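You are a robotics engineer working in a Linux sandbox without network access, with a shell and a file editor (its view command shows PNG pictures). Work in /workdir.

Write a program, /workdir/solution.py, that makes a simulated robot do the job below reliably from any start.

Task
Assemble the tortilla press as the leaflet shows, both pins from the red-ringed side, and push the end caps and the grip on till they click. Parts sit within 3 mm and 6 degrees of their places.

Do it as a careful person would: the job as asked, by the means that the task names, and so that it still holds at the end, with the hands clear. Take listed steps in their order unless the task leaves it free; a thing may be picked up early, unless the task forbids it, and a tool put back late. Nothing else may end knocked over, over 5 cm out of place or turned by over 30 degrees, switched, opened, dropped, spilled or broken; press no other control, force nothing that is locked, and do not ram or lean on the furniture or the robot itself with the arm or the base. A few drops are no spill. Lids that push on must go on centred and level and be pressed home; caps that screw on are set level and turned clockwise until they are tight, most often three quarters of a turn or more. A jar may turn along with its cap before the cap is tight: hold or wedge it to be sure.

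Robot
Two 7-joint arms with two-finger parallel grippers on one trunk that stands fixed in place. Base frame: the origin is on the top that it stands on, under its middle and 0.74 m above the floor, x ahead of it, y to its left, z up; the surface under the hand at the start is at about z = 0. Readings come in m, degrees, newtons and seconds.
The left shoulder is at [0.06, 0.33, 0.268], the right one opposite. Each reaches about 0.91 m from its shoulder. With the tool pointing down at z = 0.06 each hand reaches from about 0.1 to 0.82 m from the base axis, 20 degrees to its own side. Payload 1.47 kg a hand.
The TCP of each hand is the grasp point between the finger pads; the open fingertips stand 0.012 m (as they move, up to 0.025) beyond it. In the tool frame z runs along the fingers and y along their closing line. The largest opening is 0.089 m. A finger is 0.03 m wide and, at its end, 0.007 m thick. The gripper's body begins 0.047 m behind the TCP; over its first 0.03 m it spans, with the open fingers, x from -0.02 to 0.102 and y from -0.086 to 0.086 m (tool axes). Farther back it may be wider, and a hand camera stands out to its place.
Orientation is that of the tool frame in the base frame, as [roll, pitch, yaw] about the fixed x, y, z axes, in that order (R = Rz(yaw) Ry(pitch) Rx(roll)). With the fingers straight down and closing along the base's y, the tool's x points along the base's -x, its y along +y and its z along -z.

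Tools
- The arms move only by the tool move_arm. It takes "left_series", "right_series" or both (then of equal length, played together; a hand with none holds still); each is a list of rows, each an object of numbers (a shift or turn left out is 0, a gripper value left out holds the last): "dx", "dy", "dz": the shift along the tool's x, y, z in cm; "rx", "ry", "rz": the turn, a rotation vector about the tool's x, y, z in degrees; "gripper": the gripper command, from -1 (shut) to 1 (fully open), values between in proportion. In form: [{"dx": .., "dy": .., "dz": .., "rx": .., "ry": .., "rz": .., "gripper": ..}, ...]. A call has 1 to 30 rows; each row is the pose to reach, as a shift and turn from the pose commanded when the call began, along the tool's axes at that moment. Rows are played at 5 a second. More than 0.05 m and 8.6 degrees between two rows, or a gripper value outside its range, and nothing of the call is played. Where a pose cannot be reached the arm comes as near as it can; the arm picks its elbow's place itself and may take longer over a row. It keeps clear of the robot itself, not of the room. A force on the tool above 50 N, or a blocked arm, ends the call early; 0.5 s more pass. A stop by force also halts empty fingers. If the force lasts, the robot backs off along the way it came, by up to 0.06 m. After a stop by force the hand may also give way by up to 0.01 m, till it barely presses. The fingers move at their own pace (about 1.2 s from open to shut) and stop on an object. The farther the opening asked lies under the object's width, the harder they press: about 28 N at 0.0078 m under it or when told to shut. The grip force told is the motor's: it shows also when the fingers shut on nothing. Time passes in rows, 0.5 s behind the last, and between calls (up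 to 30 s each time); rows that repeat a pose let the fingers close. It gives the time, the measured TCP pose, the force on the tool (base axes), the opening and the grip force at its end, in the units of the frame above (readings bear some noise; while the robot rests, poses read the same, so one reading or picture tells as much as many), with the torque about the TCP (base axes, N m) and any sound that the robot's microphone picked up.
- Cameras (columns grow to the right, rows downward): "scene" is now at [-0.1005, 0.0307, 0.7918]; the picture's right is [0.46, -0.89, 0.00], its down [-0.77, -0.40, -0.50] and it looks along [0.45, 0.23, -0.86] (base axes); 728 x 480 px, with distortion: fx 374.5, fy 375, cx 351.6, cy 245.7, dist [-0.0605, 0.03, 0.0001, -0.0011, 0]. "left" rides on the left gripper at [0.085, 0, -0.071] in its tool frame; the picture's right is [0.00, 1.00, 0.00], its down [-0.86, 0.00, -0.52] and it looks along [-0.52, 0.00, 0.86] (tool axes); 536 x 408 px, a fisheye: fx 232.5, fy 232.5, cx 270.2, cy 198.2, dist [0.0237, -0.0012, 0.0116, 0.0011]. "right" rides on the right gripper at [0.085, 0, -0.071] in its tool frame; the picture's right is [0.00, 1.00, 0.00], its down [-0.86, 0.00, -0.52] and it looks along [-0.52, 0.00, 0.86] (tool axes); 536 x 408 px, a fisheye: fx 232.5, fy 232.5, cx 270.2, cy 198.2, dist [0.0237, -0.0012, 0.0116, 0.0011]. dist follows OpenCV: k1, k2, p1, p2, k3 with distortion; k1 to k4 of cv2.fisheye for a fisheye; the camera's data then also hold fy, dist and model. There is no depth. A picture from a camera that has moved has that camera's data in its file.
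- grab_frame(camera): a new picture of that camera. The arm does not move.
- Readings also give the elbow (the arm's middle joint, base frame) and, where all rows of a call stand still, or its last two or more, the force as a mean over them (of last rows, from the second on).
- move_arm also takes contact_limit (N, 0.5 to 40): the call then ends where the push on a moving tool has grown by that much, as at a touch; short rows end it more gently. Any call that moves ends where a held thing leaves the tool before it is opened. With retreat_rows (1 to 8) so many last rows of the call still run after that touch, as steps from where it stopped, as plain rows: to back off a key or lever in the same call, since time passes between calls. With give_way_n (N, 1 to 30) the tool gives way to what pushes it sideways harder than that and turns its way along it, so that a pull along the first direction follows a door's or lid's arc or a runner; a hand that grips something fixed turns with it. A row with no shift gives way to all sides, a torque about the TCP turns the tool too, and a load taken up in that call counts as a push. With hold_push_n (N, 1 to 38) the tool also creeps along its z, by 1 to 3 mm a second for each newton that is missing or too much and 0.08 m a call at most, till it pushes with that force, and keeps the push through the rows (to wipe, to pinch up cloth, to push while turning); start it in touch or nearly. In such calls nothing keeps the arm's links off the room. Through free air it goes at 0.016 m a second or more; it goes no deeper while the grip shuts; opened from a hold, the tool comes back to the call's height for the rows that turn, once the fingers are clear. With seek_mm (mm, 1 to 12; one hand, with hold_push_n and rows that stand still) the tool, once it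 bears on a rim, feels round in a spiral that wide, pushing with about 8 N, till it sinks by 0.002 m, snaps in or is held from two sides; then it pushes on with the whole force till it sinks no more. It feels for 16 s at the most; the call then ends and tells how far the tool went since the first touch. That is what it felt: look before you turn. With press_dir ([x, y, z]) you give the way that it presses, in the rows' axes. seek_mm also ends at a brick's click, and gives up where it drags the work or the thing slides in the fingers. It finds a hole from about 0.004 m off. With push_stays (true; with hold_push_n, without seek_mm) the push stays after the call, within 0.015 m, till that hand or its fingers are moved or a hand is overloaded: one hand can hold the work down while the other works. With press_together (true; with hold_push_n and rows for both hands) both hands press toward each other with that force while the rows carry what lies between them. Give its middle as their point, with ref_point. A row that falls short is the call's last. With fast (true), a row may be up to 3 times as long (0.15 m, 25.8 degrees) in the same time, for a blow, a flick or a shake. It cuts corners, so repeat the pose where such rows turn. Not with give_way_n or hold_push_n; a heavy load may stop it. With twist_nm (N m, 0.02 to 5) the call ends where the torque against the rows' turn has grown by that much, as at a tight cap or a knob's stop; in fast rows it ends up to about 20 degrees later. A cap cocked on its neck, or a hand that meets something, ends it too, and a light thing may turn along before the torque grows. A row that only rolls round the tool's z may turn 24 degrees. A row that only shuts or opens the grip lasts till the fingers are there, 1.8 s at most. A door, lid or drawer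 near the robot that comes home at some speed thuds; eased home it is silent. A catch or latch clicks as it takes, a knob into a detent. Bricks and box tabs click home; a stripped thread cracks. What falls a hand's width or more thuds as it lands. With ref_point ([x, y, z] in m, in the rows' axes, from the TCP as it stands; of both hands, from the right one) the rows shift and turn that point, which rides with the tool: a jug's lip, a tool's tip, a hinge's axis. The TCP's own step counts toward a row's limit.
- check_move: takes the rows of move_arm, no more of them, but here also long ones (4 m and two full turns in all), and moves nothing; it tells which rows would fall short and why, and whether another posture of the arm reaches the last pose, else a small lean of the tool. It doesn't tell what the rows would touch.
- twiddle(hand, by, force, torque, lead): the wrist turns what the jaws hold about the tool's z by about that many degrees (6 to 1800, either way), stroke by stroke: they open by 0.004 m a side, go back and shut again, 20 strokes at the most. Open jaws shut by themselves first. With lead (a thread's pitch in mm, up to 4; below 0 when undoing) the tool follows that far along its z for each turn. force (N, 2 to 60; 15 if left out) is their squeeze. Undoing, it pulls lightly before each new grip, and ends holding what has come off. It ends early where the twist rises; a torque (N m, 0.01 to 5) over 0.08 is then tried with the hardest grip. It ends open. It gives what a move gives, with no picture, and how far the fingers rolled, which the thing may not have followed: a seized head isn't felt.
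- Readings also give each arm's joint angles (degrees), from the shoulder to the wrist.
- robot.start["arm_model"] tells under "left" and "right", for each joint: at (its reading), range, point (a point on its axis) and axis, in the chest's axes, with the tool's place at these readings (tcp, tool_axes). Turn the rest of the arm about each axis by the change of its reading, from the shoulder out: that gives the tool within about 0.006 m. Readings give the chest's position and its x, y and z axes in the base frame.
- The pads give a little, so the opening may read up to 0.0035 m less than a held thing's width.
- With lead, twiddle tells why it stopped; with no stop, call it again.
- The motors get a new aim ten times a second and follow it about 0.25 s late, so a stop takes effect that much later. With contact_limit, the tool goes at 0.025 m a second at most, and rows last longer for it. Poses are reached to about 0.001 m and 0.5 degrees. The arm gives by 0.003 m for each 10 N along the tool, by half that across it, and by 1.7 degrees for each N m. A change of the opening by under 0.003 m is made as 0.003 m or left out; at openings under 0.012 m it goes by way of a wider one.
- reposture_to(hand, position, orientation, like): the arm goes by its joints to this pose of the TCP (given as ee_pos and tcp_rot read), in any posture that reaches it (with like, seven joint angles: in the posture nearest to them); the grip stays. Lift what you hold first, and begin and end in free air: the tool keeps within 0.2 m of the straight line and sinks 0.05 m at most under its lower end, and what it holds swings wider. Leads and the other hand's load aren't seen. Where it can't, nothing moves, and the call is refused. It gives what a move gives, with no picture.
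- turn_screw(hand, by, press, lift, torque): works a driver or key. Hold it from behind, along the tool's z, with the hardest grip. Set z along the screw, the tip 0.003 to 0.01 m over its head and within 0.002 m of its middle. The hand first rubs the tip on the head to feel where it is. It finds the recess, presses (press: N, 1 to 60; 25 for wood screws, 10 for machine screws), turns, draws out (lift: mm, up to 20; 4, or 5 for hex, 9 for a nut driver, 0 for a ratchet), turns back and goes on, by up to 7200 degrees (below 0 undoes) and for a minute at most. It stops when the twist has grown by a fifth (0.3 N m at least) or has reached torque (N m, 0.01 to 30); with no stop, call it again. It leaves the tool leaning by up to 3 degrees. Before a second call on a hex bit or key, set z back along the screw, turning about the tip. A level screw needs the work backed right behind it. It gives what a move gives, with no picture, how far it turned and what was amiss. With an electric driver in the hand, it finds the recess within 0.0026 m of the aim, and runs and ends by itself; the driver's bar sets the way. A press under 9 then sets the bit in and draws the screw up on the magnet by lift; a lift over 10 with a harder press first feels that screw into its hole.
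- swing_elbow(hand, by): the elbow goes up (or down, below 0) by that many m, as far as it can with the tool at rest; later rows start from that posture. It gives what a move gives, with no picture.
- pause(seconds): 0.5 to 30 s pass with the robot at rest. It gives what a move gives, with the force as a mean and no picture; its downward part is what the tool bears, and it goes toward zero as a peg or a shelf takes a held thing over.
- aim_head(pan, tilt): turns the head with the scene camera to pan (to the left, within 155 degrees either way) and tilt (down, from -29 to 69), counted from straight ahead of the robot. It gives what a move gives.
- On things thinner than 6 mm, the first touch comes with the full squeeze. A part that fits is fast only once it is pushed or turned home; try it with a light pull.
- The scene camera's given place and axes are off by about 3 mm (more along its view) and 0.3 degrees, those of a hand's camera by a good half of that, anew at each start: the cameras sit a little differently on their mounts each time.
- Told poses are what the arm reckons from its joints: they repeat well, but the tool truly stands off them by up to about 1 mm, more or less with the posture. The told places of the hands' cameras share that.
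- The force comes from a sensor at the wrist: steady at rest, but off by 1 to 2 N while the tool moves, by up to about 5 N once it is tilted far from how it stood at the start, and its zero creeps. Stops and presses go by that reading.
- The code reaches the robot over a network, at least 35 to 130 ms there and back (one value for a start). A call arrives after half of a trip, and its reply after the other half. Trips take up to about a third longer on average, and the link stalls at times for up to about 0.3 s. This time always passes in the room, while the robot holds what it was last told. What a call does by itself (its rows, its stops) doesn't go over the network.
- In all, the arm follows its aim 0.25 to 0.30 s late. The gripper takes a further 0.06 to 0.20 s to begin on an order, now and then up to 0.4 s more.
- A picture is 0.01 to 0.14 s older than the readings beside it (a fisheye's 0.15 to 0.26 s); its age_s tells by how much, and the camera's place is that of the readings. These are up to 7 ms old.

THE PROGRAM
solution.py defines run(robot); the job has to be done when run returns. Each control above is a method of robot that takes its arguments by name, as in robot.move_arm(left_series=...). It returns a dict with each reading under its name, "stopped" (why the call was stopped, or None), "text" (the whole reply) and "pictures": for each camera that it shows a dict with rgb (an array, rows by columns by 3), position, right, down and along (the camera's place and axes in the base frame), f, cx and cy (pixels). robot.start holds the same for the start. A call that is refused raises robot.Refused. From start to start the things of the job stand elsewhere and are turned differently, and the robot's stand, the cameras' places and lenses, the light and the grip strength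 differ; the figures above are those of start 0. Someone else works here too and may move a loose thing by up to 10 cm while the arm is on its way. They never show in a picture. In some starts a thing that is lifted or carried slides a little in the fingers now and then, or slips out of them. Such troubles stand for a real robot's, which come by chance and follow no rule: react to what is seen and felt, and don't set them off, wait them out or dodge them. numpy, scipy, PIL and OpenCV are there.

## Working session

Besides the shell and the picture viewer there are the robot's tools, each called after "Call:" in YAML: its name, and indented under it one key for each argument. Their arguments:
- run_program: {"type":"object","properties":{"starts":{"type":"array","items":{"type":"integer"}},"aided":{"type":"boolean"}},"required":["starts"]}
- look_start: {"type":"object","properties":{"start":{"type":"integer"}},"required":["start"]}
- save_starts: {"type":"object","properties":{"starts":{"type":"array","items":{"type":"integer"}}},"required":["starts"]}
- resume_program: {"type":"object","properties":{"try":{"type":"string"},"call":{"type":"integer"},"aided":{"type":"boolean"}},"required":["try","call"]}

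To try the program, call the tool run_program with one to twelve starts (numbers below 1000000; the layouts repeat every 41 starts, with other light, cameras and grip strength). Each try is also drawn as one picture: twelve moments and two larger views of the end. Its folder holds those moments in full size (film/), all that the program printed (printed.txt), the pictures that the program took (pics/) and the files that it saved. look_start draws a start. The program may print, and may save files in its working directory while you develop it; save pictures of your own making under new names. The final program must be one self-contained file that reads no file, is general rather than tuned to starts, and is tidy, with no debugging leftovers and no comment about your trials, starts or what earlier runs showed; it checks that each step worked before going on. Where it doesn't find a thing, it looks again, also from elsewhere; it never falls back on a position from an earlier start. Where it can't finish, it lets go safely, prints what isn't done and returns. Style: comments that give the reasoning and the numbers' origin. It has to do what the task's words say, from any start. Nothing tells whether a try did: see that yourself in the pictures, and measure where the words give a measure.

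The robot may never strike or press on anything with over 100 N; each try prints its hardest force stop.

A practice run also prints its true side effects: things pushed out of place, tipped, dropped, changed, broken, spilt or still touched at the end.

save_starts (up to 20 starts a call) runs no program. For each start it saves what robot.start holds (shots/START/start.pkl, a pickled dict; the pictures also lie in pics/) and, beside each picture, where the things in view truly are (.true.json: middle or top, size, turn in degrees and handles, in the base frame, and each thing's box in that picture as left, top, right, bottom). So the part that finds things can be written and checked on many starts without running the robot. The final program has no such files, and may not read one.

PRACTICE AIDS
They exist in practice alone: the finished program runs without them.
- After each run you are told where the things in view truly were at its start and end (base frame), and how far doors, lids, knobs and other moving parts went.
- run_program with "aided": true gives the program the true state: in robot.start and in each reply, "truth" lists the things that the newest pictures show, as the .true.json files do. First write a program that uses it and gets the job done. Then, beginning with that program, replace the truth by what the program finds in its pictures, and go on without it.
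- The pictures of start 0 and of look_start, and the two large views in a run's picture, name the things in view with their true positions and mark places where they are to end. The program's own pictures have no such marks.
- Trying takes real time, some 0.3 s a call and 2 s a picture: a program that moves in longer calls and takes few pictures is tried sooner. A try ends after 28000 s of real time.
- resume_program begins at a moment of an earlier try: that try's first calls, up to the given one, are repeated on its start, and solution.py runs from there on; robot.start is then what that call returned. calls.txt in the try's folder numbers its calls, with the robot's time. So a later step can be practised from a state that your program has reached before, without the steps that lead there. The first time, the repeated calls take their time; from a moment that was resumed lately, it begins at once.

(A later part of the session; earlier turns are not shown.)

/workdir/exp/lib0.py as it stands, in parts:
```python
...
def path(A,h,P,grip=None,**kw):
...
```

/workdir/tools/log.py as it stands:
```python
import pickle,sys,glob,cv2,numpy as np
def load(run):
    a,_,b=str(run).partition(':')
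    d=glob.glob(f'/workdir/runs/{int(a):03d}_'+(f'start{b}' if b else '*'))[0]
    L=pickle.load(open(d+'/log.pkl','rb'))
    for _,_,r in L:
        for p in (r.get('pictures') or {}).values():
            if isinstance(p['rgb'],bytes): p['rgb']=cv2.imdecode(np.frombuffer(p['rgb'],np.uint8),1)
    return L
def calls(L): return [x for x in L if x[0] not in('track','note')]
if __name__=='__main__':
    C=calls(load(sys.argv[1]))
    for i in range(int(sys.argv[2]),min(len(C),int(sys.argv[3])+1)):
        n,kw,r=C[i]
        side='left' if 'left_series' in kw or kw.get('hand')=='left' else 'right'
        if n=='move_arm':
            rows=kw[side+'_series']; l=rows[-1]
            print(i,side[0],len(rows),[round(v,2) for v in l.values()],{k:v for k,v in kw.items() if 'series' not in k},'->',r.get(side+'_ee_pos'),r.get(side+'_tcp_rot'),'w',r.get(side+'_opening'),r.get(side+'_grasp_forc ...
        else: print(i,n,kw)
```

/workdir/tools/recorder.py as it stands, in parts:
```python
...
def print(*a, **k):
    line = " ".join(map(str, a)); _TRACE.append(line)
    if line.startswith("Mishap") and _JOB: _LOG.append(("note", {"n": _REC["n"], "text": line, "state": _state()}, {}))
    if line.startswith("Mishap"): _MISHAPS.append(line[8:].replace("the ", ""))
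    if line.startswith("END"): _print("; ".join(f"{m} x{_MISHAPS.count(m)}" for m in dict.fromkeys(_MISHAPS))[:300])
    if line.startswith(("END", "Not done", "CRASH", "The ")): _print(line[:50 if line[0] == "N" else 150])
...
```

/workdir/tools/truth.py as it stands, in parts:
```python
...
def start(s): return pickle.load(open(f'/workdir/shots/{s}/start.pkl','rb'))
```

```bash
cd /workdir && cat tools/build.py; cat src/a_geom.py src/b_solids.py src/c_parts.py
```

```text
import glob,sys,os
s=''.join(open(f).read() for f in sorted(glob.glob('/workdir/src/*.py')))
if 'final' not in sys.argv:
    for a in sys.argv[1:]: s+=open(f'/workdir/tools/test_{a}.py').read()
    s+=open('/workdir/tools/recorder.py').read()
open('/workdir/solution.py','w').write(s); compile(s,'solution.py','exec'); print(len(s.splitlines()),'lines')
import contextlib
import copy
import functools
import itertools

import cv2
import numpy as np
from scipy import ndimage, optimize
from scipy.spatial.transform import Rotation

MM = 0.001
UP = np.array([0.0, 0.0, 1.0])


# ----------------------------------------------------------------------------
# Poses (4 x 4 matrices; metres and degrees)
# ----------------------------------------------------------------------------

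def pose(p=(0, 0, 0), rot=None):
    T = np.eye(4)
    T[:3, 3] = p
    if rot is not None:
        T[:3, :3] = rot
    return T


def shift(x=0.0, y=0.0, z=0.0):
    return pose((x, y, z))


def turn(axis, degrees):
    c, s = np.cos(np.radians(degrees)), np.sin(np.radians(degrees))
    i, j = {"x": (1, 2), "y": (2, 0), "z": (0, 1)}[axis]
    T = np.eye(4)
    T[i, i] = T[j, j] = c
    T[i, j], T[j, i] = -s, s
    return T


def flat(x, y, yaw, z=0.0):
    return shift(x, y, z) @ turn("z", yaw)


def inv(T):
    return pose(-T[:3, :3].T @ T[:3, 3], T[:3, :3].T)


def apply(T, points):
    return np.asarray(points, float) @ T[:3, :3].T + T[:3, 3]


def rotvec(R):
    return Rotation.from_matrix(R[:3, :3]).as_rotvec()


def from_rotvec(v):
    return Rotation.from_rotvec(v).as_matrix()


def unit(v):
    v = np.asarray(v, float)
    return v / np.maximum(np.linalg.norm(v, axis=-1, keepdims=True), 1e-12)


def dot(a, b):
    return np.sum(a * b, -1, keepdims=True)


def across(v, axis):
    """The part of v at right angles to a unit axis."""
    return v - dot(v, axis) * axis


def wrap(degrees):
    return (degrees + 180.0) % 360.0 - 180.0


def heading(v):
    return float(np.degrees(np.arctan2(v[1], v[0])))


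def yaw_of(T):
    return heading(T[:3, 0])


def level(T):
    """The level frame at T whose y is nearest to T's."""
    return flat(*T[:2, 3], heading(T[:3, 1]) - 90, T[2, 3])


def gap(A, B):
    """Distance (m) and angle (degrees) between two poses."""
    cos = (np.trace(A[:3, :3].T @ B[:3, :3]) - 1) / 2
    return float(np.linalg.norm(A[:3, 3] - B[:3, 3])), float(np.degrees(np.arccos(np.clip(cos, -1, 1))))


def blend(A, B, share):
    return pose(A[:3, 3] + share * (B[:3, 3] - A[:3, 3]),
                A[:3, :3] @ from_rotvec(share * rotvec(A[:3, :3].T @ B[:3, :3])))


def steps(A, B, length, angle=7.0):
    """Poses on the straight way from A to B, no farther apart than the length and the angle."""
    count = int(max(np.ceil(np.divide(gap(A, B), (length, angle))).max(), 1))
    return [blend(A, B, (k + 1) / count) for k in range(count)]


def moved(T, by):
    """T shifted along the axes it is given in."""
    return pose(T[:3, 3] + np.asarray(by, float), T[:3, :3])


# ----------------------------------------------------------------------------
# Shapes: each thing is a set of convex solids, with sample points on their edges
# ----------------------------------------------------------------------------

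class Solid:
    """A convex solid spanned by rings of corners (mm), all of equal count."""

    def __init__(self, rings, tone, creases=True):
        rings = np.asarray(rings, float) * MM
        count, sides = rings.shape[:2]
        self.tone, self.corners = tone, rings.reshape(-1, 3)
        self.middle = self.corners.mean(0)
        self.radius = np.linalg.norm(self.corners - self.middle, axis=1).max()
        ahead = np.roll(rings, -1, axis=1)

        def outward(normal, point):
            return unit(normal) * np.sign(np.sum(normal * (point - self.middle), -1, keepdims=True))

        wall = outward(np.cross(ahead[:-1] - rings[:-1], rings[1:] - rings[:-1]), rings[:-1])
        ends = [outward(np.cross(r[1] - r[0], r[2] - r[1]), r[0]) for r in (rings[0], rings[-1])]
        self.normals = np.vstack([wall.reshape(-1, 3), ends])
        self.offsets = np.sum(self.normals * np.vstack([rings[:-1].reshape(-1, 3), rings[0, 0], rings[-1, 0]]), 1)
        faces = np.concatenate([np.tile(ends[0], (1, sides, 1)), wall, np.tile(ends[1], (1, sides, 1))])
        edges = [(rings[k, i], ahead[k, i], faces[k, i], faces[k + 1, i]) for k in range(count) for i in range(sides)]
        edges += [(rings[k, i], rings[k + 1, i], wall[k, i - 1], wall[k, i])
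                  for k in range(count - 1) for i in range(sides)]
        # Faces that meet at under 60 degrees show no edge of their own, only an outline.
        self.edges = [(a, b, m, n, creases and m @ n < 0.5) for a, b, m, n in edges]


def box(xs, ys, zs, tone, creases=True):
    return Solid([[(xs[0], ys[0], z), (xs[1], ys[0], z), (xs[1], ys[1], z), (xs[0], ys[1], z)] for z in zs],
                 tone, creases)


def ring(axis, centre, place, radius, sides):
    angle = (np.arange(sides) + 0.5) * 2 * np.pi / sides
    k = "xyz".index(axis)
    points = np.tile(np.asarray(centre, float), (sides, 1))
    points[:, k] += place
    points[:, (k + 1) % 3] += radius * np.cos(angle)
    points[:, (k + 2) % 3] += radius * np.sin(angle)
    return points


def lathe(axis, centre, profile, tone, sides=24, creases=True):
    """A solid of revolution; profile lists (place along the axis, radius)."""
    return Solid([ring(axis, centre, s, r, sides) for s, r in profile], tone, creases)


def mark(points, normal, closed=False):
    """Edges along points (mm) on a face with that normal: a recess, a hole's mouth."""
    points, normal = np.asarray(points, float) * MM, unit(normal)
    return [(a, b, normal, normal, True) for a, b in zip(points if closed else points[:-1], np.roll(points, -1, 0))]


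class Shape:
    def __init__(self, solids, marks=(), spacing=1.5):
        self.solids = solids
        rows = []
        for k, edges in enumerate([solid.edges for solid in solids] + [marks]):
            for a, b, m, n, crease in edges:
                length = np.linalg.norm(b - a)
                count = max(1, int(round(length / (spacing * MM))))
                rows += [(*(a + (b - a) * (i + 0.5) / count), *((b - a) / length), *m, *n, crease, k, length / count)
                         for i in range(count)]
        rows = np.array(rows)
        # Edges that lie on or inside another solid of the same thing can't be seen.
        seen = np.ones(len(rows), bool)
        for k, solid in enumerate(solids):
            outside = (rows[:, :3] @ solid.normals.T - solid.offsets).max(1) > 0.1 * MM
            seen &= outside | (rows[:, 13] == k) | (rows[:, 13] == len(solids))
        rows = rows[seen]
        self.points, self.tangents, self.left, self.right = (rows[:, i:i + 3] for i in (0, 3, 6, 9))
        self.crease, self.owner, self.length = rows[:, 12] > 0, rows[:, 13].astype(int), rows[:, 14]
        # On bright round steel the highlight has a stronger border than the outline, which misleads.
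        self.trust = np.array([0.3 if solid.tone == "bright" else 1 for solid in solids] + [1])[self.owner]
        self.corners = np.vstack([s.corners for s in solids] or [self.points])
        self.low, self.high = self.corners.min(0), self.corners.max(0)
        # A thinner set of points, the lowest in each cell of 12 mm, stands for the shape when it is moved.
        rising = self.points[np.argsort(self.points[:, 2])]
        self.hull = rising[np.unique(np.round(rising / (12 * MM)), axis=0, return_index=True)[1]]

    def distance(self, points, within):
        """How far the points are from the shape at least; close to the truth if less than `within`."""
        result = np.linalg.norm(points - np.clip(points, self.low, self.high), axis=-1)
        near = result < within
        if near.any():
            faces = np.min([(points[near] @ s.normals.T - s.offsets).max(1) for s in self.solids], 0)
            result[near] = np.where(faces < 0, faces, np.maximum(faces, result[near]))
        return result

    def hides(self, eye, points, skin=0.2 * MM):
        """Which points the shape hides from the eye (all in the shape's frame)."""
        hidden = np.zeros(len(points), bool)
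        rays = points - eye
        for solid in self.solids:
            share = np.clip(rays @ (solid.middle - eye) / np.sum(rays * rays, 1), 0, 1)
            near = np.flatnonzero(np.linalg.norm(eye + share[:, None] * rays - solid.middle, axis=1) < solid.radius)
            if len(near):
                slope = rays[near] @ solid.normals.T
                room = solid.offsets - skin - solid.normals @ eye
                cross = room / np.where(np.abs(slope) < 1e-12, 1e-12, slope)
                enter = np.where(slope < 0, cross, 0).max(1)
                leave = np.where(slope >= 0, cross, 1).min(1)
                hidden[near[enter < np.minimum(leave, 1)]] = True
        return hidden

    def edges_from(self, eye):
        """The edge samples that show from the eye, and which of them are outline."""
        to_eye = eye - self.points
        left, right = np.sum(self.left * to_eye, 1) > 0, np.sum(self.right * to_eye, 1) > 0
        index = np.flatnonzero((left != right) | (self.crease & left))
        index = index[~self.hides(eye, self.points[index])]
        return index, (left != right)[index]


# ----------------------------------------------------------------------------
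# The parts (mm, measured by fitting these shapes to close pictures)
# The press's frame: origin on the table under the dish's middle, x to the red rings,
# y to the tall ears. Pins, caps and the grip have their x along their axis.
# ----------------------------------------------------------------------------

HINGE = (0, -115, 38)       # middle of the plate's hinge
PIVOT = (0, 115, 61)        # middle of the lever's hinge


def mouths(centre, faces, radius):
    return [e for x, side in faces for e in mark(ring("x", centre, x, radius, 16), (side, 0, 0), True)]


def base_shape():
    solids = [lathe("z", (0, 0, 0), [(15.5, 88), (25.5, 88)], "metal", 72),
              box((-22, 22), (-124.8, 124.8), (11.5, 22), "metal")]
    arc = np.radians(np.linspace(12, 348, 60))
    marks = mark(np.c_[80.2 * np.cos(arc), 80.2 * np.sin(arc), np.full(60, 25.5)], (0, 0, 1))
    for centre, inner in ((HINGE, 13), (PIVOT, 7)):
        _, y, z = centre
        solids += [lathe("x", centre, [(-22, 9.7), (-21, 10.7), (-inner - 1, 10.7), (-inner, 9.7)], "metal"),
                   lathe("x", centre, [(inner, 9.7), (inner + 1, 10.7), (19, 10.7)], "metal"),
                   lathe("x", centre, [(19, 10.6), (21.7, 10.6), (22.7, 9.6)], "red")]
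        solids += [box((s * inner, s * 22), (y - 9.7, y + 9.7), (22, z - 4.6), "metal") for s in (1, -1)]
        marks += mouths(centre, ((22.7, 1), (-22, -1), (inner, -1), (-inner, 1)), 6)
    return Shape(solids, marks, 2.0)


BASE = base_shape()
LINER = Shape([lathe("z", (0, 0, 0), [(0, 79.6), (3, 79.6)], "white", 72),
               box((70, 93), (-13, 13), (0, 3), "white"),
               box((92.3, 112.1), (-12.8, 12.8), (0, 20.5), "white")], (), 2.0)
PLATE = Shape([lathe("z", (0, 0, 0), [(0, 83.8), (4, 83.8)], "metal", 72),
               box((-7, 7), (-44.4, 59.3), (4, 25), "metal"),
               box((-11.3, 11.3), (-109, -70.2), (2.5, 14.6), "metal"),
               lathe("x", (0, -114.6, 11.5), [(-11.3, 8.6), (-10.3, 9.6), (10.3, 9.6), (11.3, 8.6)], "metal")],
              (), 2.0)
# The bar's end at the eye is the one crisp edge across the lever, so it counts three times.
LEVER = Shape([box((-5.7, 5.7), (-173.8, -5.3), (-7.5, 7.5), "metal"),
               lathe("x", (0, 0, 0), [(-5.7, 7.4), (-4.9, 8.2), (4.9, 8.2), (5.7, 7.4)], "bright"),
               lathe("y", (0, 0, 0), [(-234, 3.5), (-229.5, 5.5), (-173.8, 5.5)], "metal")],
              mouths((0, 0, 0), ((5.7, 1), (-5.7, -1)), 5) + 2 * mark([(-5, -5.3, 7.5), (5, -5.3, 7.5)], UP), 2.0)
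PIN = Shape([lathe("x", (0, 0, 0), [(0, 10), (16, 10), (17, 9)], "red"),
             lathe("x", (0, 0, 0), [(-60, 1.2), (-54, 3.7), (0, 3.7)], "bright")], (), 1.5)
CAP = Shape([lathe("x", (0, 0, 0), [(-18, 8.2), (-16, 10.2), (0, 10.2)], "black", 24, False)], (), 1.0)
GRIP = Shape([lathe("x", (0, 0, 0), [(-74.8, 7.3), (-68.5, 11.2), (0, 11.2)], "black", 24, False)], (), 1.5)


def leaflet_shape(margin):
    """The leaflet leans back on a stand; its origin is under its middle, with y pointing away from its face."""
    return Shape([Solid([[(x, -94 - margin, 0), (x, 96.5 + margin, 0), (x, 58 + margin, 265 + margin),
                          (x, 54 - margin, 265 + margin)] for x in (-210 - margin, 210 + margin)], "white")], (), 6.0)


LEAFLET = leaflet_shape(0)
```

```bash
cd /workdir && cat src/d_camera.py src/e_search.py src/f_body.py
```

```text
# ----------------------------------------------------------------------------
# Pictures, and fitting a shape's edges to them
# ----------------------------------------------------------------------------

class Picture:
    def __init__(self, data, frame=None):
        self.rgb = np.ascontiguousarray(data["rgb"])
        self.height, self.width = self.rgb.shape[:2]
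        self.fisheye = data["model"] == "fisheye"
        self.focal = np.array([data["f"], data["fy"]], float)
        self.centre = np.array([data["cx"], data["cy"]], float)
        self.dist = np.array(data["dist"], float)
        axes = Rotation.from_matrix(np.array([data[k] for k in ("right", "down", "along")], float).T).as_matrix()
        self.frame = pose(data["position"], axes) if frame is None else frame
        self.blind = np.zeros((self.height, self.width), bool)
        # Brightness and two colour differences. The latter count double: grey metal and
        # wood are often equally bright, and shadows have no colour edge.
        mix = np.array([[0.33, 0.34, 0.33], [1.0, 0.0, -1.0], [0.6, -1.2, 0.6]], np.float32)
        self.tones = cv2.GaussianBlur(self.rgb.astype(np.float32) @ mix.T, (0, 0), 0.6)
        if self.fisheye:
            rows, columns = np.ogrid[:self.height, :self.width]
            self.blind |= np.hypot(columns - self.centre[0], rows - self.centre[1]) > 260

    def colours(self):
        """Per pixel, from 0 to 1: not wood, red, black. The wood itself serves as the white card:
        its yellowness lies about 0.5 above that of all the parts, whatever the light."""
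        r, g, b = cv2.split(cv2.GaussianBlur(self.rgb.astype(np.float32), (0, 0), 0.7) + 4)
        yellow, red, light = np.log((r + g) / (2 * b)), np.log(r / g), (r + g + b) / 3
        wood = (yellow > 0.36) & (red < 0.5) & (light > 35) & ~self.blind
        if not wood.any():
            wood = ~self.blind
        red = np.clip((red - np.median(red[wood]) - 0.2) / 0.3, 0, 1)
        grey = np.clip((np.median(yellow[wood]) - 0.15 - yellow) / 0.2, 0, 1)
        dark = np.clip((0.62 - light / np.median(light[wood])) / 0.2, 0, 1)
        return cv2.merge([np.maximum(grey, red), red, dark * np.minimum(2 * grey, 1) * (1 - red)])

    def outline(self, points):
        """The outline (pixels) of the convex body that the points span. The lens bends its straight edges."""
        points = apply(inv(self.frame), points)
        front, back = points[points[:, 2] > MM][:, None], points[points[:, 2] <= MM]
        if not len(front):
            return None
        cuts = front + (back - front) * (front[..., 2:] - MM) / (front[..., 2:] - back[:, 2:])
        points = np.vstack([front[:, 0], cuts.reshape(-1, 3)])
        hull = cv2.convexHull((points[:, :2] / points[:, 2:]).astype(np.float32), returnPoints=False)
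        corners = unit(points[hull.ravel()])
        rays = np.linspace(corners, np.roll(corners, -1, 0), 12, axis=1).reshape(-1, 3)
        return np.round(self.project(apply(self.frame, rays))).astype(np.int32)

    def covered(self, bodies, margin=2):
        """The blind pixels, and those that convex bodies (each given by points) cover."""
        mask = np.zeros((self.height, self.width), np.uint8)
        for outline in map(self.outline, bodies):
            if outline is not None:
                cv2.fillPoly(mask, [outline], 1)
        return self.blind | (cv2.dilate(mask, np.ones((2 * margin + 1,) * 2, np.uint8)) > 0)

    def cover(self, bodies):
        self.blind = self.covered(bodies)

    def cover_balls(self, middles, radii):
        eye, rims = self.frame[:3, 3], []
        angles = np.linspace(0, 2 * np.pi, 16, endpoint=False)[:, None]
        for middle, radius in zip(middles, radii):
            ray = unit(middle - eye)
            spread = np.arcsin(min(radius / np.linalg.norm(middle - eye), 0.8))
            if np.arccos(ray @ self.frame[:3, 2]) - spread < 1.15:
                u = unit(np.cross(ray, self.frame[:3, 0] + 0.37 * self.frame[:3, 1]))
                rims.append(eye + ray + np.tan(spread) * (np.cos(angles) * u + np.sin(angles) * np.cross(ray, u)))
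        self.cover(rims)

    def project(self, points):
        x, y, z = np.moveaxis((points - self.frame[:3, 3]) @ self.frame[:3, :3], -1, 0)
        k = self.dist
        if self.fisheye:
            r = np.maximum(np.hypot(x, y), 1e-12)
            t = np.minimum(np.arctan2(r, z), 1.6)
            t2 = t * t
            s = t * (1 + t2 * (k[0] + t2 * (k[1] + t2 * (k[2] + t2 * k[3])))) / r
            return np.stack([x * s, y * s], -1) * self.focal + self.centre
        z = np.maximum(z, 0.3 * np.hypot(x, y) + 1e-9)
        x, y = x / z, y / z
        r2 = x * x + y * y
        s = 1 + r2 * (k[0] + r2 * (k[1] + r2 * k[4]))
        return np.stack([x * s + 2 * k[2] * x * y + k[3] * (r2 + 2 * x * x),
                         y * s + k[2] * (r2 + 2 * y * y) + 2 * k[3] * x * y], -1) * self.focal + self.centre

    def density(self, points, normal):
        """About how many pixels the picture has for a square millimetre of a face at each point."""
        rays = self.frame[:3, 3] - points
        return (self.focal[0] * MM) ** 2 * np.maximum(rays @ normal, 0) / np.linalg.norm(rays, axis=-1) ** 3

    def shows(self, pixels, blind=None, border=3):
        blind = self.blind if blind is None else blind
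        u, v = np.round(np.moveaxis(pixels, -1, 0)).astype(int)
        inside = (u >= border) & (v >= border) & (u < self.width - border) & (v < self.height - border)
        return inside & ~blind[np.clip(v, 0, self.height - 1), np.clip(u, 0, self.width - 1)]

    @staticmethod
    def sample(image, pixels):
        grid = pixels.reshape(len(pixels), -1, 2).astype(np.float32)
        values = cv2.remap(image, grid, None, cv2.INTER_LINEAR, borderMode=cv2.BORDER_REPLICATE)
        return values.reshape(pixels.shape[:-1] + image.shape[2:])


class Edges:
    """The edges of a shape at pose T @ offset that show in a picture, with the picture's edges near each."""

    def __init__(self, picture, shape, T, reach, screens=(), offset=np.eye(4)):
        self.picture = picture
        eye, T = picture.frame[:3, 3], T @ offset
        index, outline = shape.edges_from(apply(inv(T), eye))
        points = apply(T, shape.points[index])
        pixels = picture.project(points)
        along = picture.project(points + 1e-4 * shape.tangents[index] @ T[:3, :3].T) - pixels
        keep = picture.shows(pixels)
        for other, place in screens:
            keep &= ~other.hides(apply(inv(place), eye), apply(inv(place), points), skin=-0.6 * MM)
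        self.index, self.pixels, along = index[keep], pixels[keep], along[keep]
        self.points = apply(offset, shape.points[self.index])
        # A sample counts by the picture length it stands for, up to 3 pixels.
        span = np.linalg.norm(along, axis=1) / 1e-4 * shape.length[self.index]
        self.weight = np.minimum(span / 3, 1) * np.where(outline[keep], 1.0, 0.6) * shape.trust[self.index]
        along = unit(along)
        self.normals = np.stack([-along[:, 1], along[:, 0]], 1)
        self.offsets = self.strength = np.zeros((len(self.index), 1))
        if len(self.index):
            self.search(along, reach)

    def search(self, along, reach):
        steps = np.arange(-2 * reach - 2, 2 * reach + 3) * 0.5
        grid = (self.pixels[:, None, None] + steps[None, :, None, None] * self.normals[:, None, None]
                + np.array([-1.0, 0.0, 1.0])[None, None, :, None] * along[:, None, None])
        profile = self.picture.sample(self.picture.tones, grid).mean(2)
        slope = np.linalg.norm(profile[:, 2:] - profile[:, :-2], axis=2)
        slope /= 20 + 0.8 * profile[:, 1:-1, 0].mean(1, keepdims=True)
        a, b, c = slope[:, :-2], slope[:, 1:-1], slope[:, 2:]
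        peaks = np.where((b > a) & (b >= c), b, 0)
        places = steps[2:-2] + 0.25 * (c - a) / np.maximum(2 * b - a - c, 1e-9) * (peaks > 0)
        best = np.argsort(-peaks, axis=1)[:, :4]
        self.offsets = np.take_along_axis(places, best, 1)
        # Grain and the seams of the wood stay under 2 % a pixel; 12 % is a clear edge.
        self.strength = np.clip((np.take_along_axis(peaks, best, 1) - 0.02) / 0.10, 0, 1.5)

    def miss(self, T):
        return np.sum((self.picture.project(apply(T, self.points)) - self.pixels) * self.normals, 1)

    def pull(self, T, blur):
        """Per sample: how far (pixels) the nearby edges pull, how surely, and how well one matches."""
        away = self.offsets - self.miss(T)[:, None]
        match = self.strength * np.exp(-0.5 * (away / blur) ** 2)
        total = match.sum(1)
        return np.sum(match * away, 1) / np.maximum(total, 1e-9), self.weight * total / (total + 0.15), total


class Fit:
    """The pose near T at which a shape's edges match the pictures best.

    spread tells how far the pose may be off along and about the axes of the pivot (mm, degrees; 0 holds it),
    reach how far to look for edges (pixels). Screens (shape, pose) hide edges; riders (shape, offset) move
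    along and count too. score is the share of the expected edges that were found, count their amount."""

    def __init__(self, shape, T, pictures, spread, reach=8, screens=(), pivot=None, riders=()):
        pivot = level(T) if pivot is None else pivot
        spread = np.array(spread, float) * ([MM] * 3 + [np.pi / 180] * 3)
        basis, held, bodies = np.diag(spread)[:, spread > 0], inv(pivot) @ T, [(shape, np.eye(4)), *riders]

        def place(x):
            return pivot @ pose(basis[:3] @ x, from_rotvec(basis[3:] @ x)) @ held

        def edges_near(T, reach):
            return [Edges(picture, own, T, reach, [*screens, *((s, T @ o) for s, o in bodies if o is not offset)], offset)
                    for picture in pictures for own, offset in bodies]

        x = np.zeros(basis.shape[1])
        for blur in [b for b in (8, 5, 3, 2) if b <= reach / 2] + [1.2, 0.7]:
            seen = edges_near(T, int(max(3, 2.2 * blur)))
            for _ in range(4):
                normal, push, nudged = np.eye(len(x)), -x, [place(x + d) for d in 1e-3 * np.eye(len(x))]
                for edges in seen:
                    away, weight, _ = edges.pull(T, blur)
                    here = edges.miss(T)
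                    slope = np.stack([edges.miss(other) - here for other in nudged], 1) / 1e-3
                    # Neighbouring samples err alike, so each counts as if it were 2 pixels off.
                    weighted = slope.T * weight / max(blur, 2.0) ** 2
                    normal, push = normal + weighted @ slope, push + weighted @ away
                x = x + np.linalg.solve(normal, push)
                T = place(x)
        self.pose, seen = T, edges_near(T, 3)
        self.count = sum(e.weight.sum() for e in seen)
        self.score = sum(e.weight @ np.minimum(e.pull(T, 0.9)[2], 1) for e in seen) / max(self.count, 1e-9)

    def evidence(self):
        """The amount of matching edges beyond the 30 % that chance gives."""
        return (self.score - 0.3) * self.count


# ----------------------------------------------------------------------------
# Searching: the pictures are laid onto the table and compared with each thing's footprint
# ----------------------------------------------------------------------------

NOT_WOOD, RED, BLACK = range(3)


class Plan:
    """What the pictures show of a level plane, seen from above. `frame` is its middle."""

    def __init__(self, pictures, frame, half, cell=3 * MM, screens=()):
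        self.frame, self.cell = frame, cell
        x, y = np.meshgrid(*(np.arange(-int(h / cell), int(h / cell) + 1) * cell for h in half))
        self.points = apply(frame, np.stack([x, y, 0 * x], -1))
        total, weights = np.zeros(x.shape + (3,), np.float32), np.zeros(x.shape, np.float32)
        bodies = [apply(T, solid.corners) for shape, T in screens for solid in shape.solids]
        for picture in pictures:
            pixels = picture.project(self.points)
            # The picture that has the most pixels for a spot decides it almost alone.
            weight = picture.density(self.points, UP) ** 3 * picture.shows(pixels, picture.covered(bodies))
            total += weight[..., None] * picture.sample(picture.colours, pixels)
            weights += weight
        self.seen, self.density = weights > 0, np.cbrt(weights)
        self.colours = total / np.maximum(weights, 1e-30)[..., None]

    def footprint(self, shape, T, size, tone=None):
        """The cells that a shape at T covers, in a square round the plan's origin."""
        mask = np.zeros((2 * size + 1,) * 2, np.uint8)
        for solid in shape.solids:
            if tone in (None, solid.tone):
                corners = apply(T, solid.corners)[:, :2] / self.cell + size
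                cv2.fillConvexPoly(mask, cv2.convexHull(np.round(16 * corners).astype(np.int32)), 1, shift=4)
        return mask

    def matches(self, shape, middle, channel, allowed, count, step):
        """The likeliest places of a shape's middle: where its colour fills its footprint and not the fringe
        around it. Gives (score, x, y, yaws), with the better yaws first."""
        size = int(np.linalg.norm(shape.corners - middle, axis=1).max() / self.cell) + 6
        yaws, scores = np.arange(0, 360, step), []
        for yaw in yaws:
            inside = self.footprint(shape, turn("z", yaw) @ pose(-middle), size, "red" if channel == RED else None)
            fringe = cv2.dilate(inside, np.ones((9, 9), np.uint8)) - cv2.dilate(inside, np.ones((3, 3), np.uint8))
            kernel = (inside / inside.sum() - fringe / fringe.sum()).astype(np.float32)
            scores.append(cv2.filter2D(self.colours[..., channel], -1, kernel, borderType=cv2.BORDER_CONSTANT))
        scores = np.array(scores)
        best, found = np.where(allowed, scores.max(0), -1), []
        for _ in range(count):
            row, column = np.unravel_index(best.argmax(), best.shape)
            by_yaw = scores[:, row, column]
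            peaks = np.flatnonzero((by_yaw >= np.roll(by_yaw, 1)) & (by_yaw >= np.roll(by_yaw, -1)))
            found.append((float(best[row, column]), *self.points[row, column, :2],
                          yaws[peaks[np.argsort(-by_yaw[peaks])]] + yaw_of(self.frame)))
            apart = max(0.02, 0.5 * (shape.high - shape.low)[:2].min())
            best[np.linalg.norm(self.points - self.points[row, column], axis=-1) < apart] = -1
        return found


def best_run(values):
    """The stretch of values with the largest sum."""
    sums = np.r_[0, np.cumsum(values)]
    end = np.argmax(sums - np.minimum.accumulate(sums))
    return slice(np.argmin(sums[:end + 1]), end)


class Table:
    """The top: the rectangle that holds the most wood and the least of anything else."""

    def __init__(self, pictures):
        plan = Plan(pictures, shift(0.3, 0, 0), (1.2, 1.2), 6 * MM)
        # Things on the table hide much of it, so what isn't wood counts for less.
        votes = np.where(plan.seen, np.where(plan.colours[..., NOT_WOOD] < 0.3, 1.0, -0.25), -0.01)
        middle, most = len(votes) // 2, -np.inf
        for angle in range(90):
            turned = cv2.warpAffine(votes, cv2.getRotationMatrix2D((middle, middle), angle, 1), votes.shape,
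                                    borderValue=-1)
            rows = slice(middle - 40, middle + 40)
            for _ in range(3):
                columns = best_run(turned[rows].sum(0))
                rows = best_run(turned[:, columns].sum(1))
            if turned[rows, columns].sum() > most:
                most = turned[rows, columns].sum()
                ends = (np.array([[columns.start, rows.start], [columns.stop, rows.stop]]) - middle - 0.5) * plan.cell
                self.frame = plan.frame @ turn("z", angle) @ shift(*ends.mean(0))
                self.half = (ends[1] - ends[0]) / 2

    def inside(self, points):
        """How far the points are from the nearest edge (below 0 beyond it)."""
        return np.min(self.half - np.abs(apply(inv(self.frame), points)[..., :2]), -1)

    def face(self, leaflet):
        """Turns the frame's y to the wall, which is behind the leaflet."""
        quarters = round(wrap(yaw_of(leaflet) - yaw_of(self.frame)) / 90)
        self.frame, self.half = self.frame @ turn("z", 90 * quarters), np.roll(self.half, quarters)

    def from_wall(self, points):
        return self.half[1] - apply(inv(self.frame), points)[..., 1]


def find_leaflet(pictures, table):
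    """Its lower edge is the only long straight border of the wood inside the table."""
    plan = Plan(pictures, table.frame, table.half, 5 * MM)
    strip, fits = Shape([box((-210, 210), (-25, 25), (0, 1), "white")], (), 500), []
    for score, x, y, yaws in plan.matches(strip, 0 * UP, NOT_WOOD, table.inside(plan.points) > 0.09, 4, 3):
        for yaw in (yaws[0], yaws[0] + 180):
            T = flat(x, y, yaw) @ shift(0, 0.069, 0)
            if T[:2, 1] @ (x, y) > 0:
                fits.append(Fit(LEAFLET, T, pictures, (20, 20, 0, 0, 0, 5), 16))
                fits[-1].score *= score
    return max(fits, key=lambda fit: fit.score)


# ----------------------------------------------------------------------------
# The robot's own body (lengths from its arm_model; girths from its pictures, rounded up)
# ----------------------------------------------------------------------------

SHOULDER = {"left": np.array([0.06, 0.33, 0.268]), "right": np.array([0.06, -0.33, 0.268])}
OTHER = {"left": "right", "right": "left"}
OPEN = 0.0889               # the widest opening
UPPER_ARM, FOREARM = 0.2977, 0.3512
FOREARM_KINK = np.radians(12.75)    # between the forearm's tube and the line from elbow to wrist
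COLUMN = Shape([lathe("z", (0, 0, 0), [(0, 66), (20, 66)], "white", 12),
                lathe("z", (0, 0, 0), [(20, 50), (190, 50)], "white", 12),
                lathe("z", (0, 0, 0), [(190, 60), (230, 72), (330, 72)], "white", 12)], (), 50)
# The head's pole leans back from a round foot and passes through a flat bracket.
POLE = Shape([lathe("z", (0, 0, 0), [(0, 54), (50, 50), (60, 36), (90, 30)], "black", 12),
              box((-110, 67), (-26, 26), (90, 107), "black"),
              Solid([ring("z", (x, 0, 0), z, 30, 12) for x, z in ((-10, 90), (-150, 700))], "black")], (), 50)

# A hand's camera in its tool frame, and the outline of the wide open fingers as it sees them (mm).
CAMERA = pose((0.085, 0, -0.0703), turn("y", -31.164)[:3, :3] @ turn("z", 90)[:3, :3])
FINGER_EDGES = Shape([], [edge for s in (1, -1) for ends in (
    [(-15, 44.75, -20), (-15, 44.8, 9)], [(-12, 44.7, 11.5), (11, 44.7, 11.5)], [(15, 47, 11.23), (15, 50.2, 11.23)],
    [(15, 52.2, 3), (15, 52.2, 10)], [(15, 53.3, -19), (15, 52.6, -3)])
    for edge in mark(np.multiply(ends, (1, s, 1)) - CAMERA[:3, 3] / MM, (1, 0, -1))], 1.0)


def fingertip(opening):
    """How far the fingertips stand beyond the TCP: they swing on links of 55 mm."""
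    return np.sqrt(0.055 ** 2 - (opening / 2 - 0.009) ** 2) - 0.030


def upright(p, yaw, lean=0.0):
    """A tool pose with the fingers down and the camera towards yaw; leaning lowers the camera."""
    return pose(p) @ turn("z", yaw) @ turn("y", lean) @ turn("x", 180)


def hand_balls(opening):
    """Balls (x, y, z, radius) that fill the hand, in the tool frame. The fingers' come first."""
    h, t = opening / 2 / MM, fingertip(opening) / MM
    half = [(x, h + 4, t - back, 4.5) for x in (-11, 0, 11) for back in (4, 13, 24)]
    half += [(x, h + 9, t - 23, 8) for x in (-6, 6)]
    half += [(x, h + 11, t - 44, 15) for x in (-7, 7)]
    half += [(0, 0.75 * h + 22, 0.75 * t - 55, 22), (0, h / 2 + 35, t / 2 - 66, 27), (0, 15, -84, 42), (0, 12, -115, 45)]
    balls = [(x, s * y, z, r) for x, y, z, r in half for s in (1, -1)]
    balls += [(82, 0, -72, 28), (62, 0, -105, 28), (45, 0, -135, 28), (0, 0, -155, 50), (0, 0, -200, 50),
              (0, 0, -247, 52)]
    return np.array(balls) * MM


def hand_outline(opening):
    """Convex pieces (points in the tool frame) of what a hand's camera sees of its own hand."""
    h, t = opening / 2 / MM, fingertip(opening) / MM
    pad = [(x, h + y, t - back) for x in (-15, 15) for y in (0, 8) for back in (0, 36)]
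    back = [(x, h + y, t - back) for x in (-12, 12) for y in (4, 15) for back in (17, 40)]
    knuckle = [(x, h + y, t - back) for x in (-16, 16) for y, back in ((4, 36), (8, 31), (20, 33), (4, 50))]
    link = knuckle + [(x, y, -62) for x in (-16, 16) for y in (h / 2 + 4, 44 + h / 2)]
    pieces = [np.array(piece) * (1, s, 1) for piece in (pad, back, link) for s in (1, -1)]
    pieces += [np.array([(x, y, z) for x, z in ((20, -47), (60, -90)) for y in (k, k + 20)])
               for k in range(-60, 60, 20)]
    return [piece * MM for piece in pieces]


FINGER_BALLS, HAND_BALLS = 26, len(hand_balls(OPEN))
ARM_BALLS = HAND_BALLS + 10


class Posture:
    """An arm at one or more tool poses. Unless its place is given, the elbow stands as high as it can."""

    def __init__(self, side, poses, opening=OPEN, elbow=None):
        self.poses = np.reshape(poses, (-1, 4, 4))
        self.shoulder, self.opening = SHOULDER[side], opening
        x, z, tcp = self.poses[:, :3, 0], self.poses[:, :3, 2], self.poses[:, :3, 3]
        # The wrist's middle lies 247 mm behind the TCP and 76 mm aside, towards the elbow.
        top = tcp - 0.247 * z
        out = unit(across((top - self.shoulder) * (1, 1, 0), z))
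        for _ in range(3):
            self.wrist = top - 0.076 * out
            line = unit(self.wrist - self.shoulder)
            span = dot(self.wrist - self.shoulder, line)
            cos = np.clip((UPPER_ARM ** 2 + span ** 2 - FOREARM ** 2) / (2 * UPPER_ARM * span), -1, 1)
            self.elbow = self.shoulder + UPPER_ARM * (cos * line + np.sqrt(1 - cos ** 2) * unit(across(UP, line)))
            if elbow is not None:
                self.elbow = np.tile(elbow, (len(z), 1))
            self.tube = unit(self.wrist - self.elbow)
            outer = unit(across(self.elbow - self.shoulder, self.tube))
            self.tube = np.cos(FOREARM_KINK) * self.tube - np.sin(FOREARM_KINK) * outer
            bent = across(self.tube, z)
            out = unit(bent) * np.where(dot(bent, out) < 0, -1, 1)
        self.span = span[:, 0]
        self.bend = np.degrees(np.arctan2(dot(self.tube, out), dot(self.tube, z)))[:, 0]
        self.roll = np.degrees(np.arctan2(dot(np.cross(x, out), z), dot(x, out)))[:, 0]

    def slack(self):
        """How far (m) each pose is inside the reach. The arm stretches to 0.649 m and folds to 0.132 m
        from shoulder to wrist, and a wrist that is nearly straight would spin round."""
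        return np.minimum(np.minimum(0.640 - self.span, self.span - 0.150), (self.bend - 10) * 0.004)

    def balls(self):
        """Middles (poses x balls x 3) and radii, from the fingers to the upper arm."""
        hand = hand_balls(self.opening)
        middles = hand[:, :3] @ self.poses[:, :3, :3].transpose(0, 2, 1) + self.poses[:, None, :3, 3]
        links = [self.wrist - back * self.tube for back in (0, 0.07, 0.14, 0.21, 0.28)]
        links += [self.shoulder + share * (self.elbow - self.shoulder) for share in (1, 0.75, 0.5, 0.25, 0)]
        radii = [0.06, 0.06, 0.055, 0.055, 0.065, 0.09, 0.07, 0.07, 0.085, 0.10]
        return np.concatenate([middles, np.stack(links, 1)], 1), np.r_[hand[:, 3], radii]


def apart(balls, others):
    """The narrowest gap between two arms, for each pose of the one and each of the other."""
    (middles, radii), (other_middles, other_radii) = balls, others
    middles, radii = middles[:, FINGER_BALLS - 4:], radii[FINGER_BALLS - 4:]
    other_middles, other_radii = other_middles[:, FINGER_BALLS - 4:], other_radii[FINGER_BALLS - 4:]
    away = np.linalg.norm(middles[:, None, :, None] - other_middles[None, :, None, :], axis=-1)
    return (away - radii[:, None] - other_radii).min((2, 3))
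```

```bash
cd /workdir && export OMP_NUM_THREADS=1 OPENBLAS_NUM_THREADS=1 && python3 - <<'EOF'
import glob,pickle,collections
c=collections.Counter(); c2=collections.Counter()
for f in glob.glob('/workdir/shots/*/start.pkl'):
    s=pickle.load(open(f,'rb'))
    for side in ('left','right'): c[s[side+'_opening']]+=1
print(c)
import sys; sys.path.insert(0,'/workdir/tools')
from log import *
for d in sorted(glob.glob('/workdir/runs/029_*')):
    C=calls(pickle.load(open(d+'/log.pkl','rb')))
    for n in range(0,3):
        r=C[n][2]
        c2[(n,r.get('left_opening'))]+=1; c2[(n,r.get('right_opening'))]+=1
print(c2)
EOF
awk 'length>120{print FILENAME": "FNR": "length}' src/*.py; cat tools/test_drop.py; df -h /workdir | tail -1
```

```text
Counter({0.0888: 52, 0.0889: 20, 0.0887: 14, 0.089: 2})
Counter({(1, None): 24, (2, None): 24, (0, 0.0888): 18, (0, 0.0887): 6})
src/d_camera.py: 175: 122
src/f_body.py: 44: 121
src/j_sight.py: 302: 121
src/j_sight.py: 343: 122


def _TEST():
    present, dropped = Job.present, []
    def test_present(self, arm, seat):
        part = arm.load
        chance = np.random.default_rng(int(abs(self.link.robot.start["left_ee_pos"][0]) * 1e4) + len(dropped))
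        if part.kind in (LINERS, PLATES, LEVERS) and part not in dropped:
            dropped.append(part)
            base = self.room.base.pose
            for _ in range(40):
                reach = {LINERS: 0.12, PLATES: 0.12, LEVERS: 0.09}[part.kind]
                off = flat(*chance.uniform(-reach, reach, 2) * (1, 0.5), chance.uniform(-25, 25))
                T = base @ off @ seat.pose
                T = part.kind.lying(*apply(T, part.kind.middle)[:2], yaw_of(T))
                for z in np.arange(0.03, 0.1, 0.005):
                    place = shift(z=z) @ T
                    pts = apply(place, part.shape.hull)
                    if min(t.shape.distance(apply(inv(t.pose), pts), 0.05).min() for t in self.room.press) > 0.012: break
                if np.isfinite(self.room.strain(arm.side, place @ inv(part.offset), 0.04)) and self.room.distance(pts * (1, 1, 0), self.room.press + [part]).min() > 0.01: break
            arm.go(pose(0.04 * UP) @ place @ inv(part.offset))
            arm.line(place @ inv(part.offset))
            print("TEST DROP", part.name, _show(inv(base) @ place), "settled", _show(self.room.settled(part, T)))
            arm.release(part.kind.opening + 0.01)
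            arm.lift(0.02)
            part.put(part.kind.lying(*(part.middle[:2] + chance.uniform(-0.035, 0.035, 2)), yaw_of(part.pose) + chance.uniform(-8, 8)))
            part.inspected = False
            raise Mishap(f"the {part.name} slipped (test)")
        return present(self, arm, seat)
    Job.present = test_present
    Job.put_cap = Job.click_cap = lambda *a: None
    Job.push_grip = Job.true_up = lambda *a: None
    _trace(Sight, "search_near", lambda self, r, thing, *a: print("   near", thing.name, r, thing.carrier and "on press", _show(thing.pose), "%.2f" % _fits[-1].score))
/dev/vda        252G  8.7G   73G  11% /
```

```bash
cd /workdir && for d in runs/026_*; do echo "== $d"; awk '/TEST DROP lever/{f=1} f' $d/trace.txt | grep -E "TEST|Mishap|near|Not done|Done|pick|lay" | cut -c1-150 | head -14; done
```

```text
== runs/026_start1
TEST DROP lever (18.7 95.7 87.5 | 0.0 0.0 1.1) settled (402.1 -119.9 37.4 | -4.4 0.0 -40.4)
Mishap: the lever slipped (test)
   near lever True on press (404.1 -118.5 35.3 | -5.2 -6.3 -39.6) 0.66
   near lever True on press (402.9 -118.7 40.1 | -3.6 -2.1 -39.5) 0.52
#208 t=376.4 pick lever left lean 0 at (402.9 -118.7 40.1 | -3.6 -2.1 -39.5)
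Mishap: the fingers met something on their way down to the lever
   near base True None (326.7 -177.7 0.0 | 0.0 0.0 134.3) 0.05
#220 t=408.0 pick lever left lean 0 at (245.5 -236.8 39.6 | -3.6 -2.1 138.4)
   near lever True on press (255.7 -295.1 60.1 | 6.3 4.8 140.1) 0.54
   near lever True on press (290.2 -254.6 38.7 | -2.7 1.2 140.3) 0.57
   near lever True on press (247.0 -307.6 38.9 | -0.1 1.5 140.5) 0.51
   near lever True on press (291.5 -253.2 36.3 | -4.6 -0.1 140.5) 0.59
#237 t=463.9 pick lever left lean 0 at (291.5 -253.2 36.3 | -4.6 -0.1 140.5)
Mishap: the fingers met something on their way down to the lever
== runs/026_start15
TEST DROP lever (-57.2 72.4 62.4 | 0.0 0.0 8.3) settled (454.7 -86.2 38.5 | 0.0 0.0 -73.4)
Mishap: the lever slipped (test)
   near lever True on press (462.4 -82.6 38.1 | -2.3 -0.6 -73.5) 0.48
   near lever True None (381.0 -107.7 8.0 | 0.0 0.0 -71.8) 0.37
   near lever True on press (449.7 -86.3 36.0 | -1.6 -0.9 -73.3) 0.62
#430 t=868.9 pick lever left lean 0 at (449.7 -86.3 36.0 | -1.6 -0.9 -73.3)
Mishap: the lever doesn't sit in the fingers as it should
#447 t=903.7 lay left
#455 t=917.8 pick lever left lean 0 at (493.0 -67.9 8.0 | 0.0 0.0 180.0)
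#472 t=944.2 pick pin right lean 0 at (498.7 -543.6 19.5 | 0.0 0.0 -95.2)
Done: the press is assembled.
== runs/026_start22
TEST DROP lever (-2.5 84.6 72.2 | 0.0 0.0 6.1) settled (476.6 -201.7 59.5 | 0.0 0.0 -85.0)
Mishap: the lever slipped (test)
   near lever True on press (479.5 -242.4 35.5 | -5.2 -3.2 -92.9) 0.50
   near lever True on press (479.5 -241.3 37.5 | -4.7 1.7 -93.0) 0.48
#186 t=355.6 pick lever right lean 0 at (479.5 -241.3 37.5 | -4.7 1.7 -93.0)
Mishap: the fingers met something on their way down to the lever
   near cap True None (291.8 -391.4 9.7 | 0.0 3.0 -113.4) 0.70
   near base True None (393.4 -201.9 0.0 | 0.0 0.0 89.0) 0.06
#202 t=392.4 pick lever left lean 0 at (306.1 -165.4 36.8 | -4.7 1.7 87.5)
   near lever False on press (306.1 -165.4 36.8 | -4.7 1.7 87.5) 0.33
   near lever True None (205.0 -239.8 8.0 | 0.0 0.0 87.6) 0.41
Mishap: no hand can take the lever to its place
   near lever True on press (477.4 -241.7 39.8 | -1.5 4.2 -92.5) 0.45
   near lever True on press (412.9 -233.8 64.5 | 14.1 -1.0 -89.3) 0.53
== runs/026_start29
TEST DROP lever (-15.2 83.3 72.5 | 0.0 0.0 12.1) settled (476.0 -144.3 59.5 | 0.0 0.0 -80.2)
Mishap: the lever slipped (test)
   near lever True None (217.1 -215.1 8.0 | 0.0 0.0 97.3) 0.35
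   near lever False None (217.1 -215.1 8.0 | 0.0 0.0 97.3) 0.35
   near lever False None (217.1 -215.1 8.0 | 0.0 0.0 97.3) 0.40
Mishap: the lever is nowhere to be seen
   near lever False None (217.1 -215.1 8.0 | 0.0 0.0 97.3) 0.32
   near lever False None (217.1 -215.1 8.0 | 0.0 0.0 97.3) 0.40
Mishap: the lever is nowhere to be seen
   near lever False None (217.1 -215.1 8.0 | 0.0 0.0 97.3) 0.31
   near lever False None (217.1 -215.1 8.0 | 0.0 0.0 97.3) 0.25
Mishap: the lever is nowhere to be seen
   near lever False None (217.1 -215.1 8.0 | 0.0 0.0 97.3) 0.35
   near lever False None (217.1 -215.1 8.0 | 0.0 0.0 97.3) 0.32
== runs/026_start62
TEST DROP lever (-15.2 83.3 72.2 | 0.0 0.0 12.1) settled (418.4 -79.4 60.5 | 0.0 0.0 -31.8)
Mishap: the lever slipped (test)
   near lever True on press (436.4 -79.2 60.4 | 0.6 2.3 -33.0) 0.58
   near lever True on press (430.5 -88.4 62.9 | 2.6 2.6 -33.2) 0.64
#188 t=346.4 pick lever left lean 0 at (430.5 -88.4 62.9 | 2.6 2.6 -33.2)
#212 t=400.2 pick pin right lean 0 at (740.1 -318.6 19.5 | 0.0 0.0 -48.8)
Done: the press is assembled.
== runs/026_start8
TEST DROP lever (121.0 87.2 67.2 | 0.0 0.0 -23.0) settled (481.4 -290.5 27.7 | -6.6 0.0 -117.3)
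Mishap: the lever slipped (test)
   near lever True on press (485.9 -278.2 34.8 | -4.9 -2.7 -113.9) 0.57
   near lever True on press (486.8 -278.4 32.7 | -5.4 -2.8 -113.8) 0.48
#169 t=319.0 pick lever right lean 0 at (486.8 -278.4 32.7 | -5.4 -2.8 -113.8)
Mishap: the fingers met something on their way down to the lever
   near base True None (401.0 -165.9 0.0 | 0.0 0.0 179.8) 0.13
#178 t=345.3 pick lever left lean 0 at (292.4 -258.2 31.8 | -5.4 -2.8 160.3)
   near lever False None (530.9 -281.1 8.0 | 0.0 0.0 -117.1) 0.40
   near lever True on press (486.9 -272.2 38.9 | -0.4 3.1 -111.0) 0.42
   near lever True on press (482.9 -274.8 38.4 | 0.1 -2.5 -112.1) 0.59
#191 t=386.9 pick lever left lean 12 at (482.9 -274.8 38.4 | 0.1 -2.5 -112.1)
#196 t=405.4 pick lever left lean 12 at (495.9 -282.4 38.4 | 0.1 -2.5 -113.1)
Mishap: the fingers met something on their way down to the lever
```

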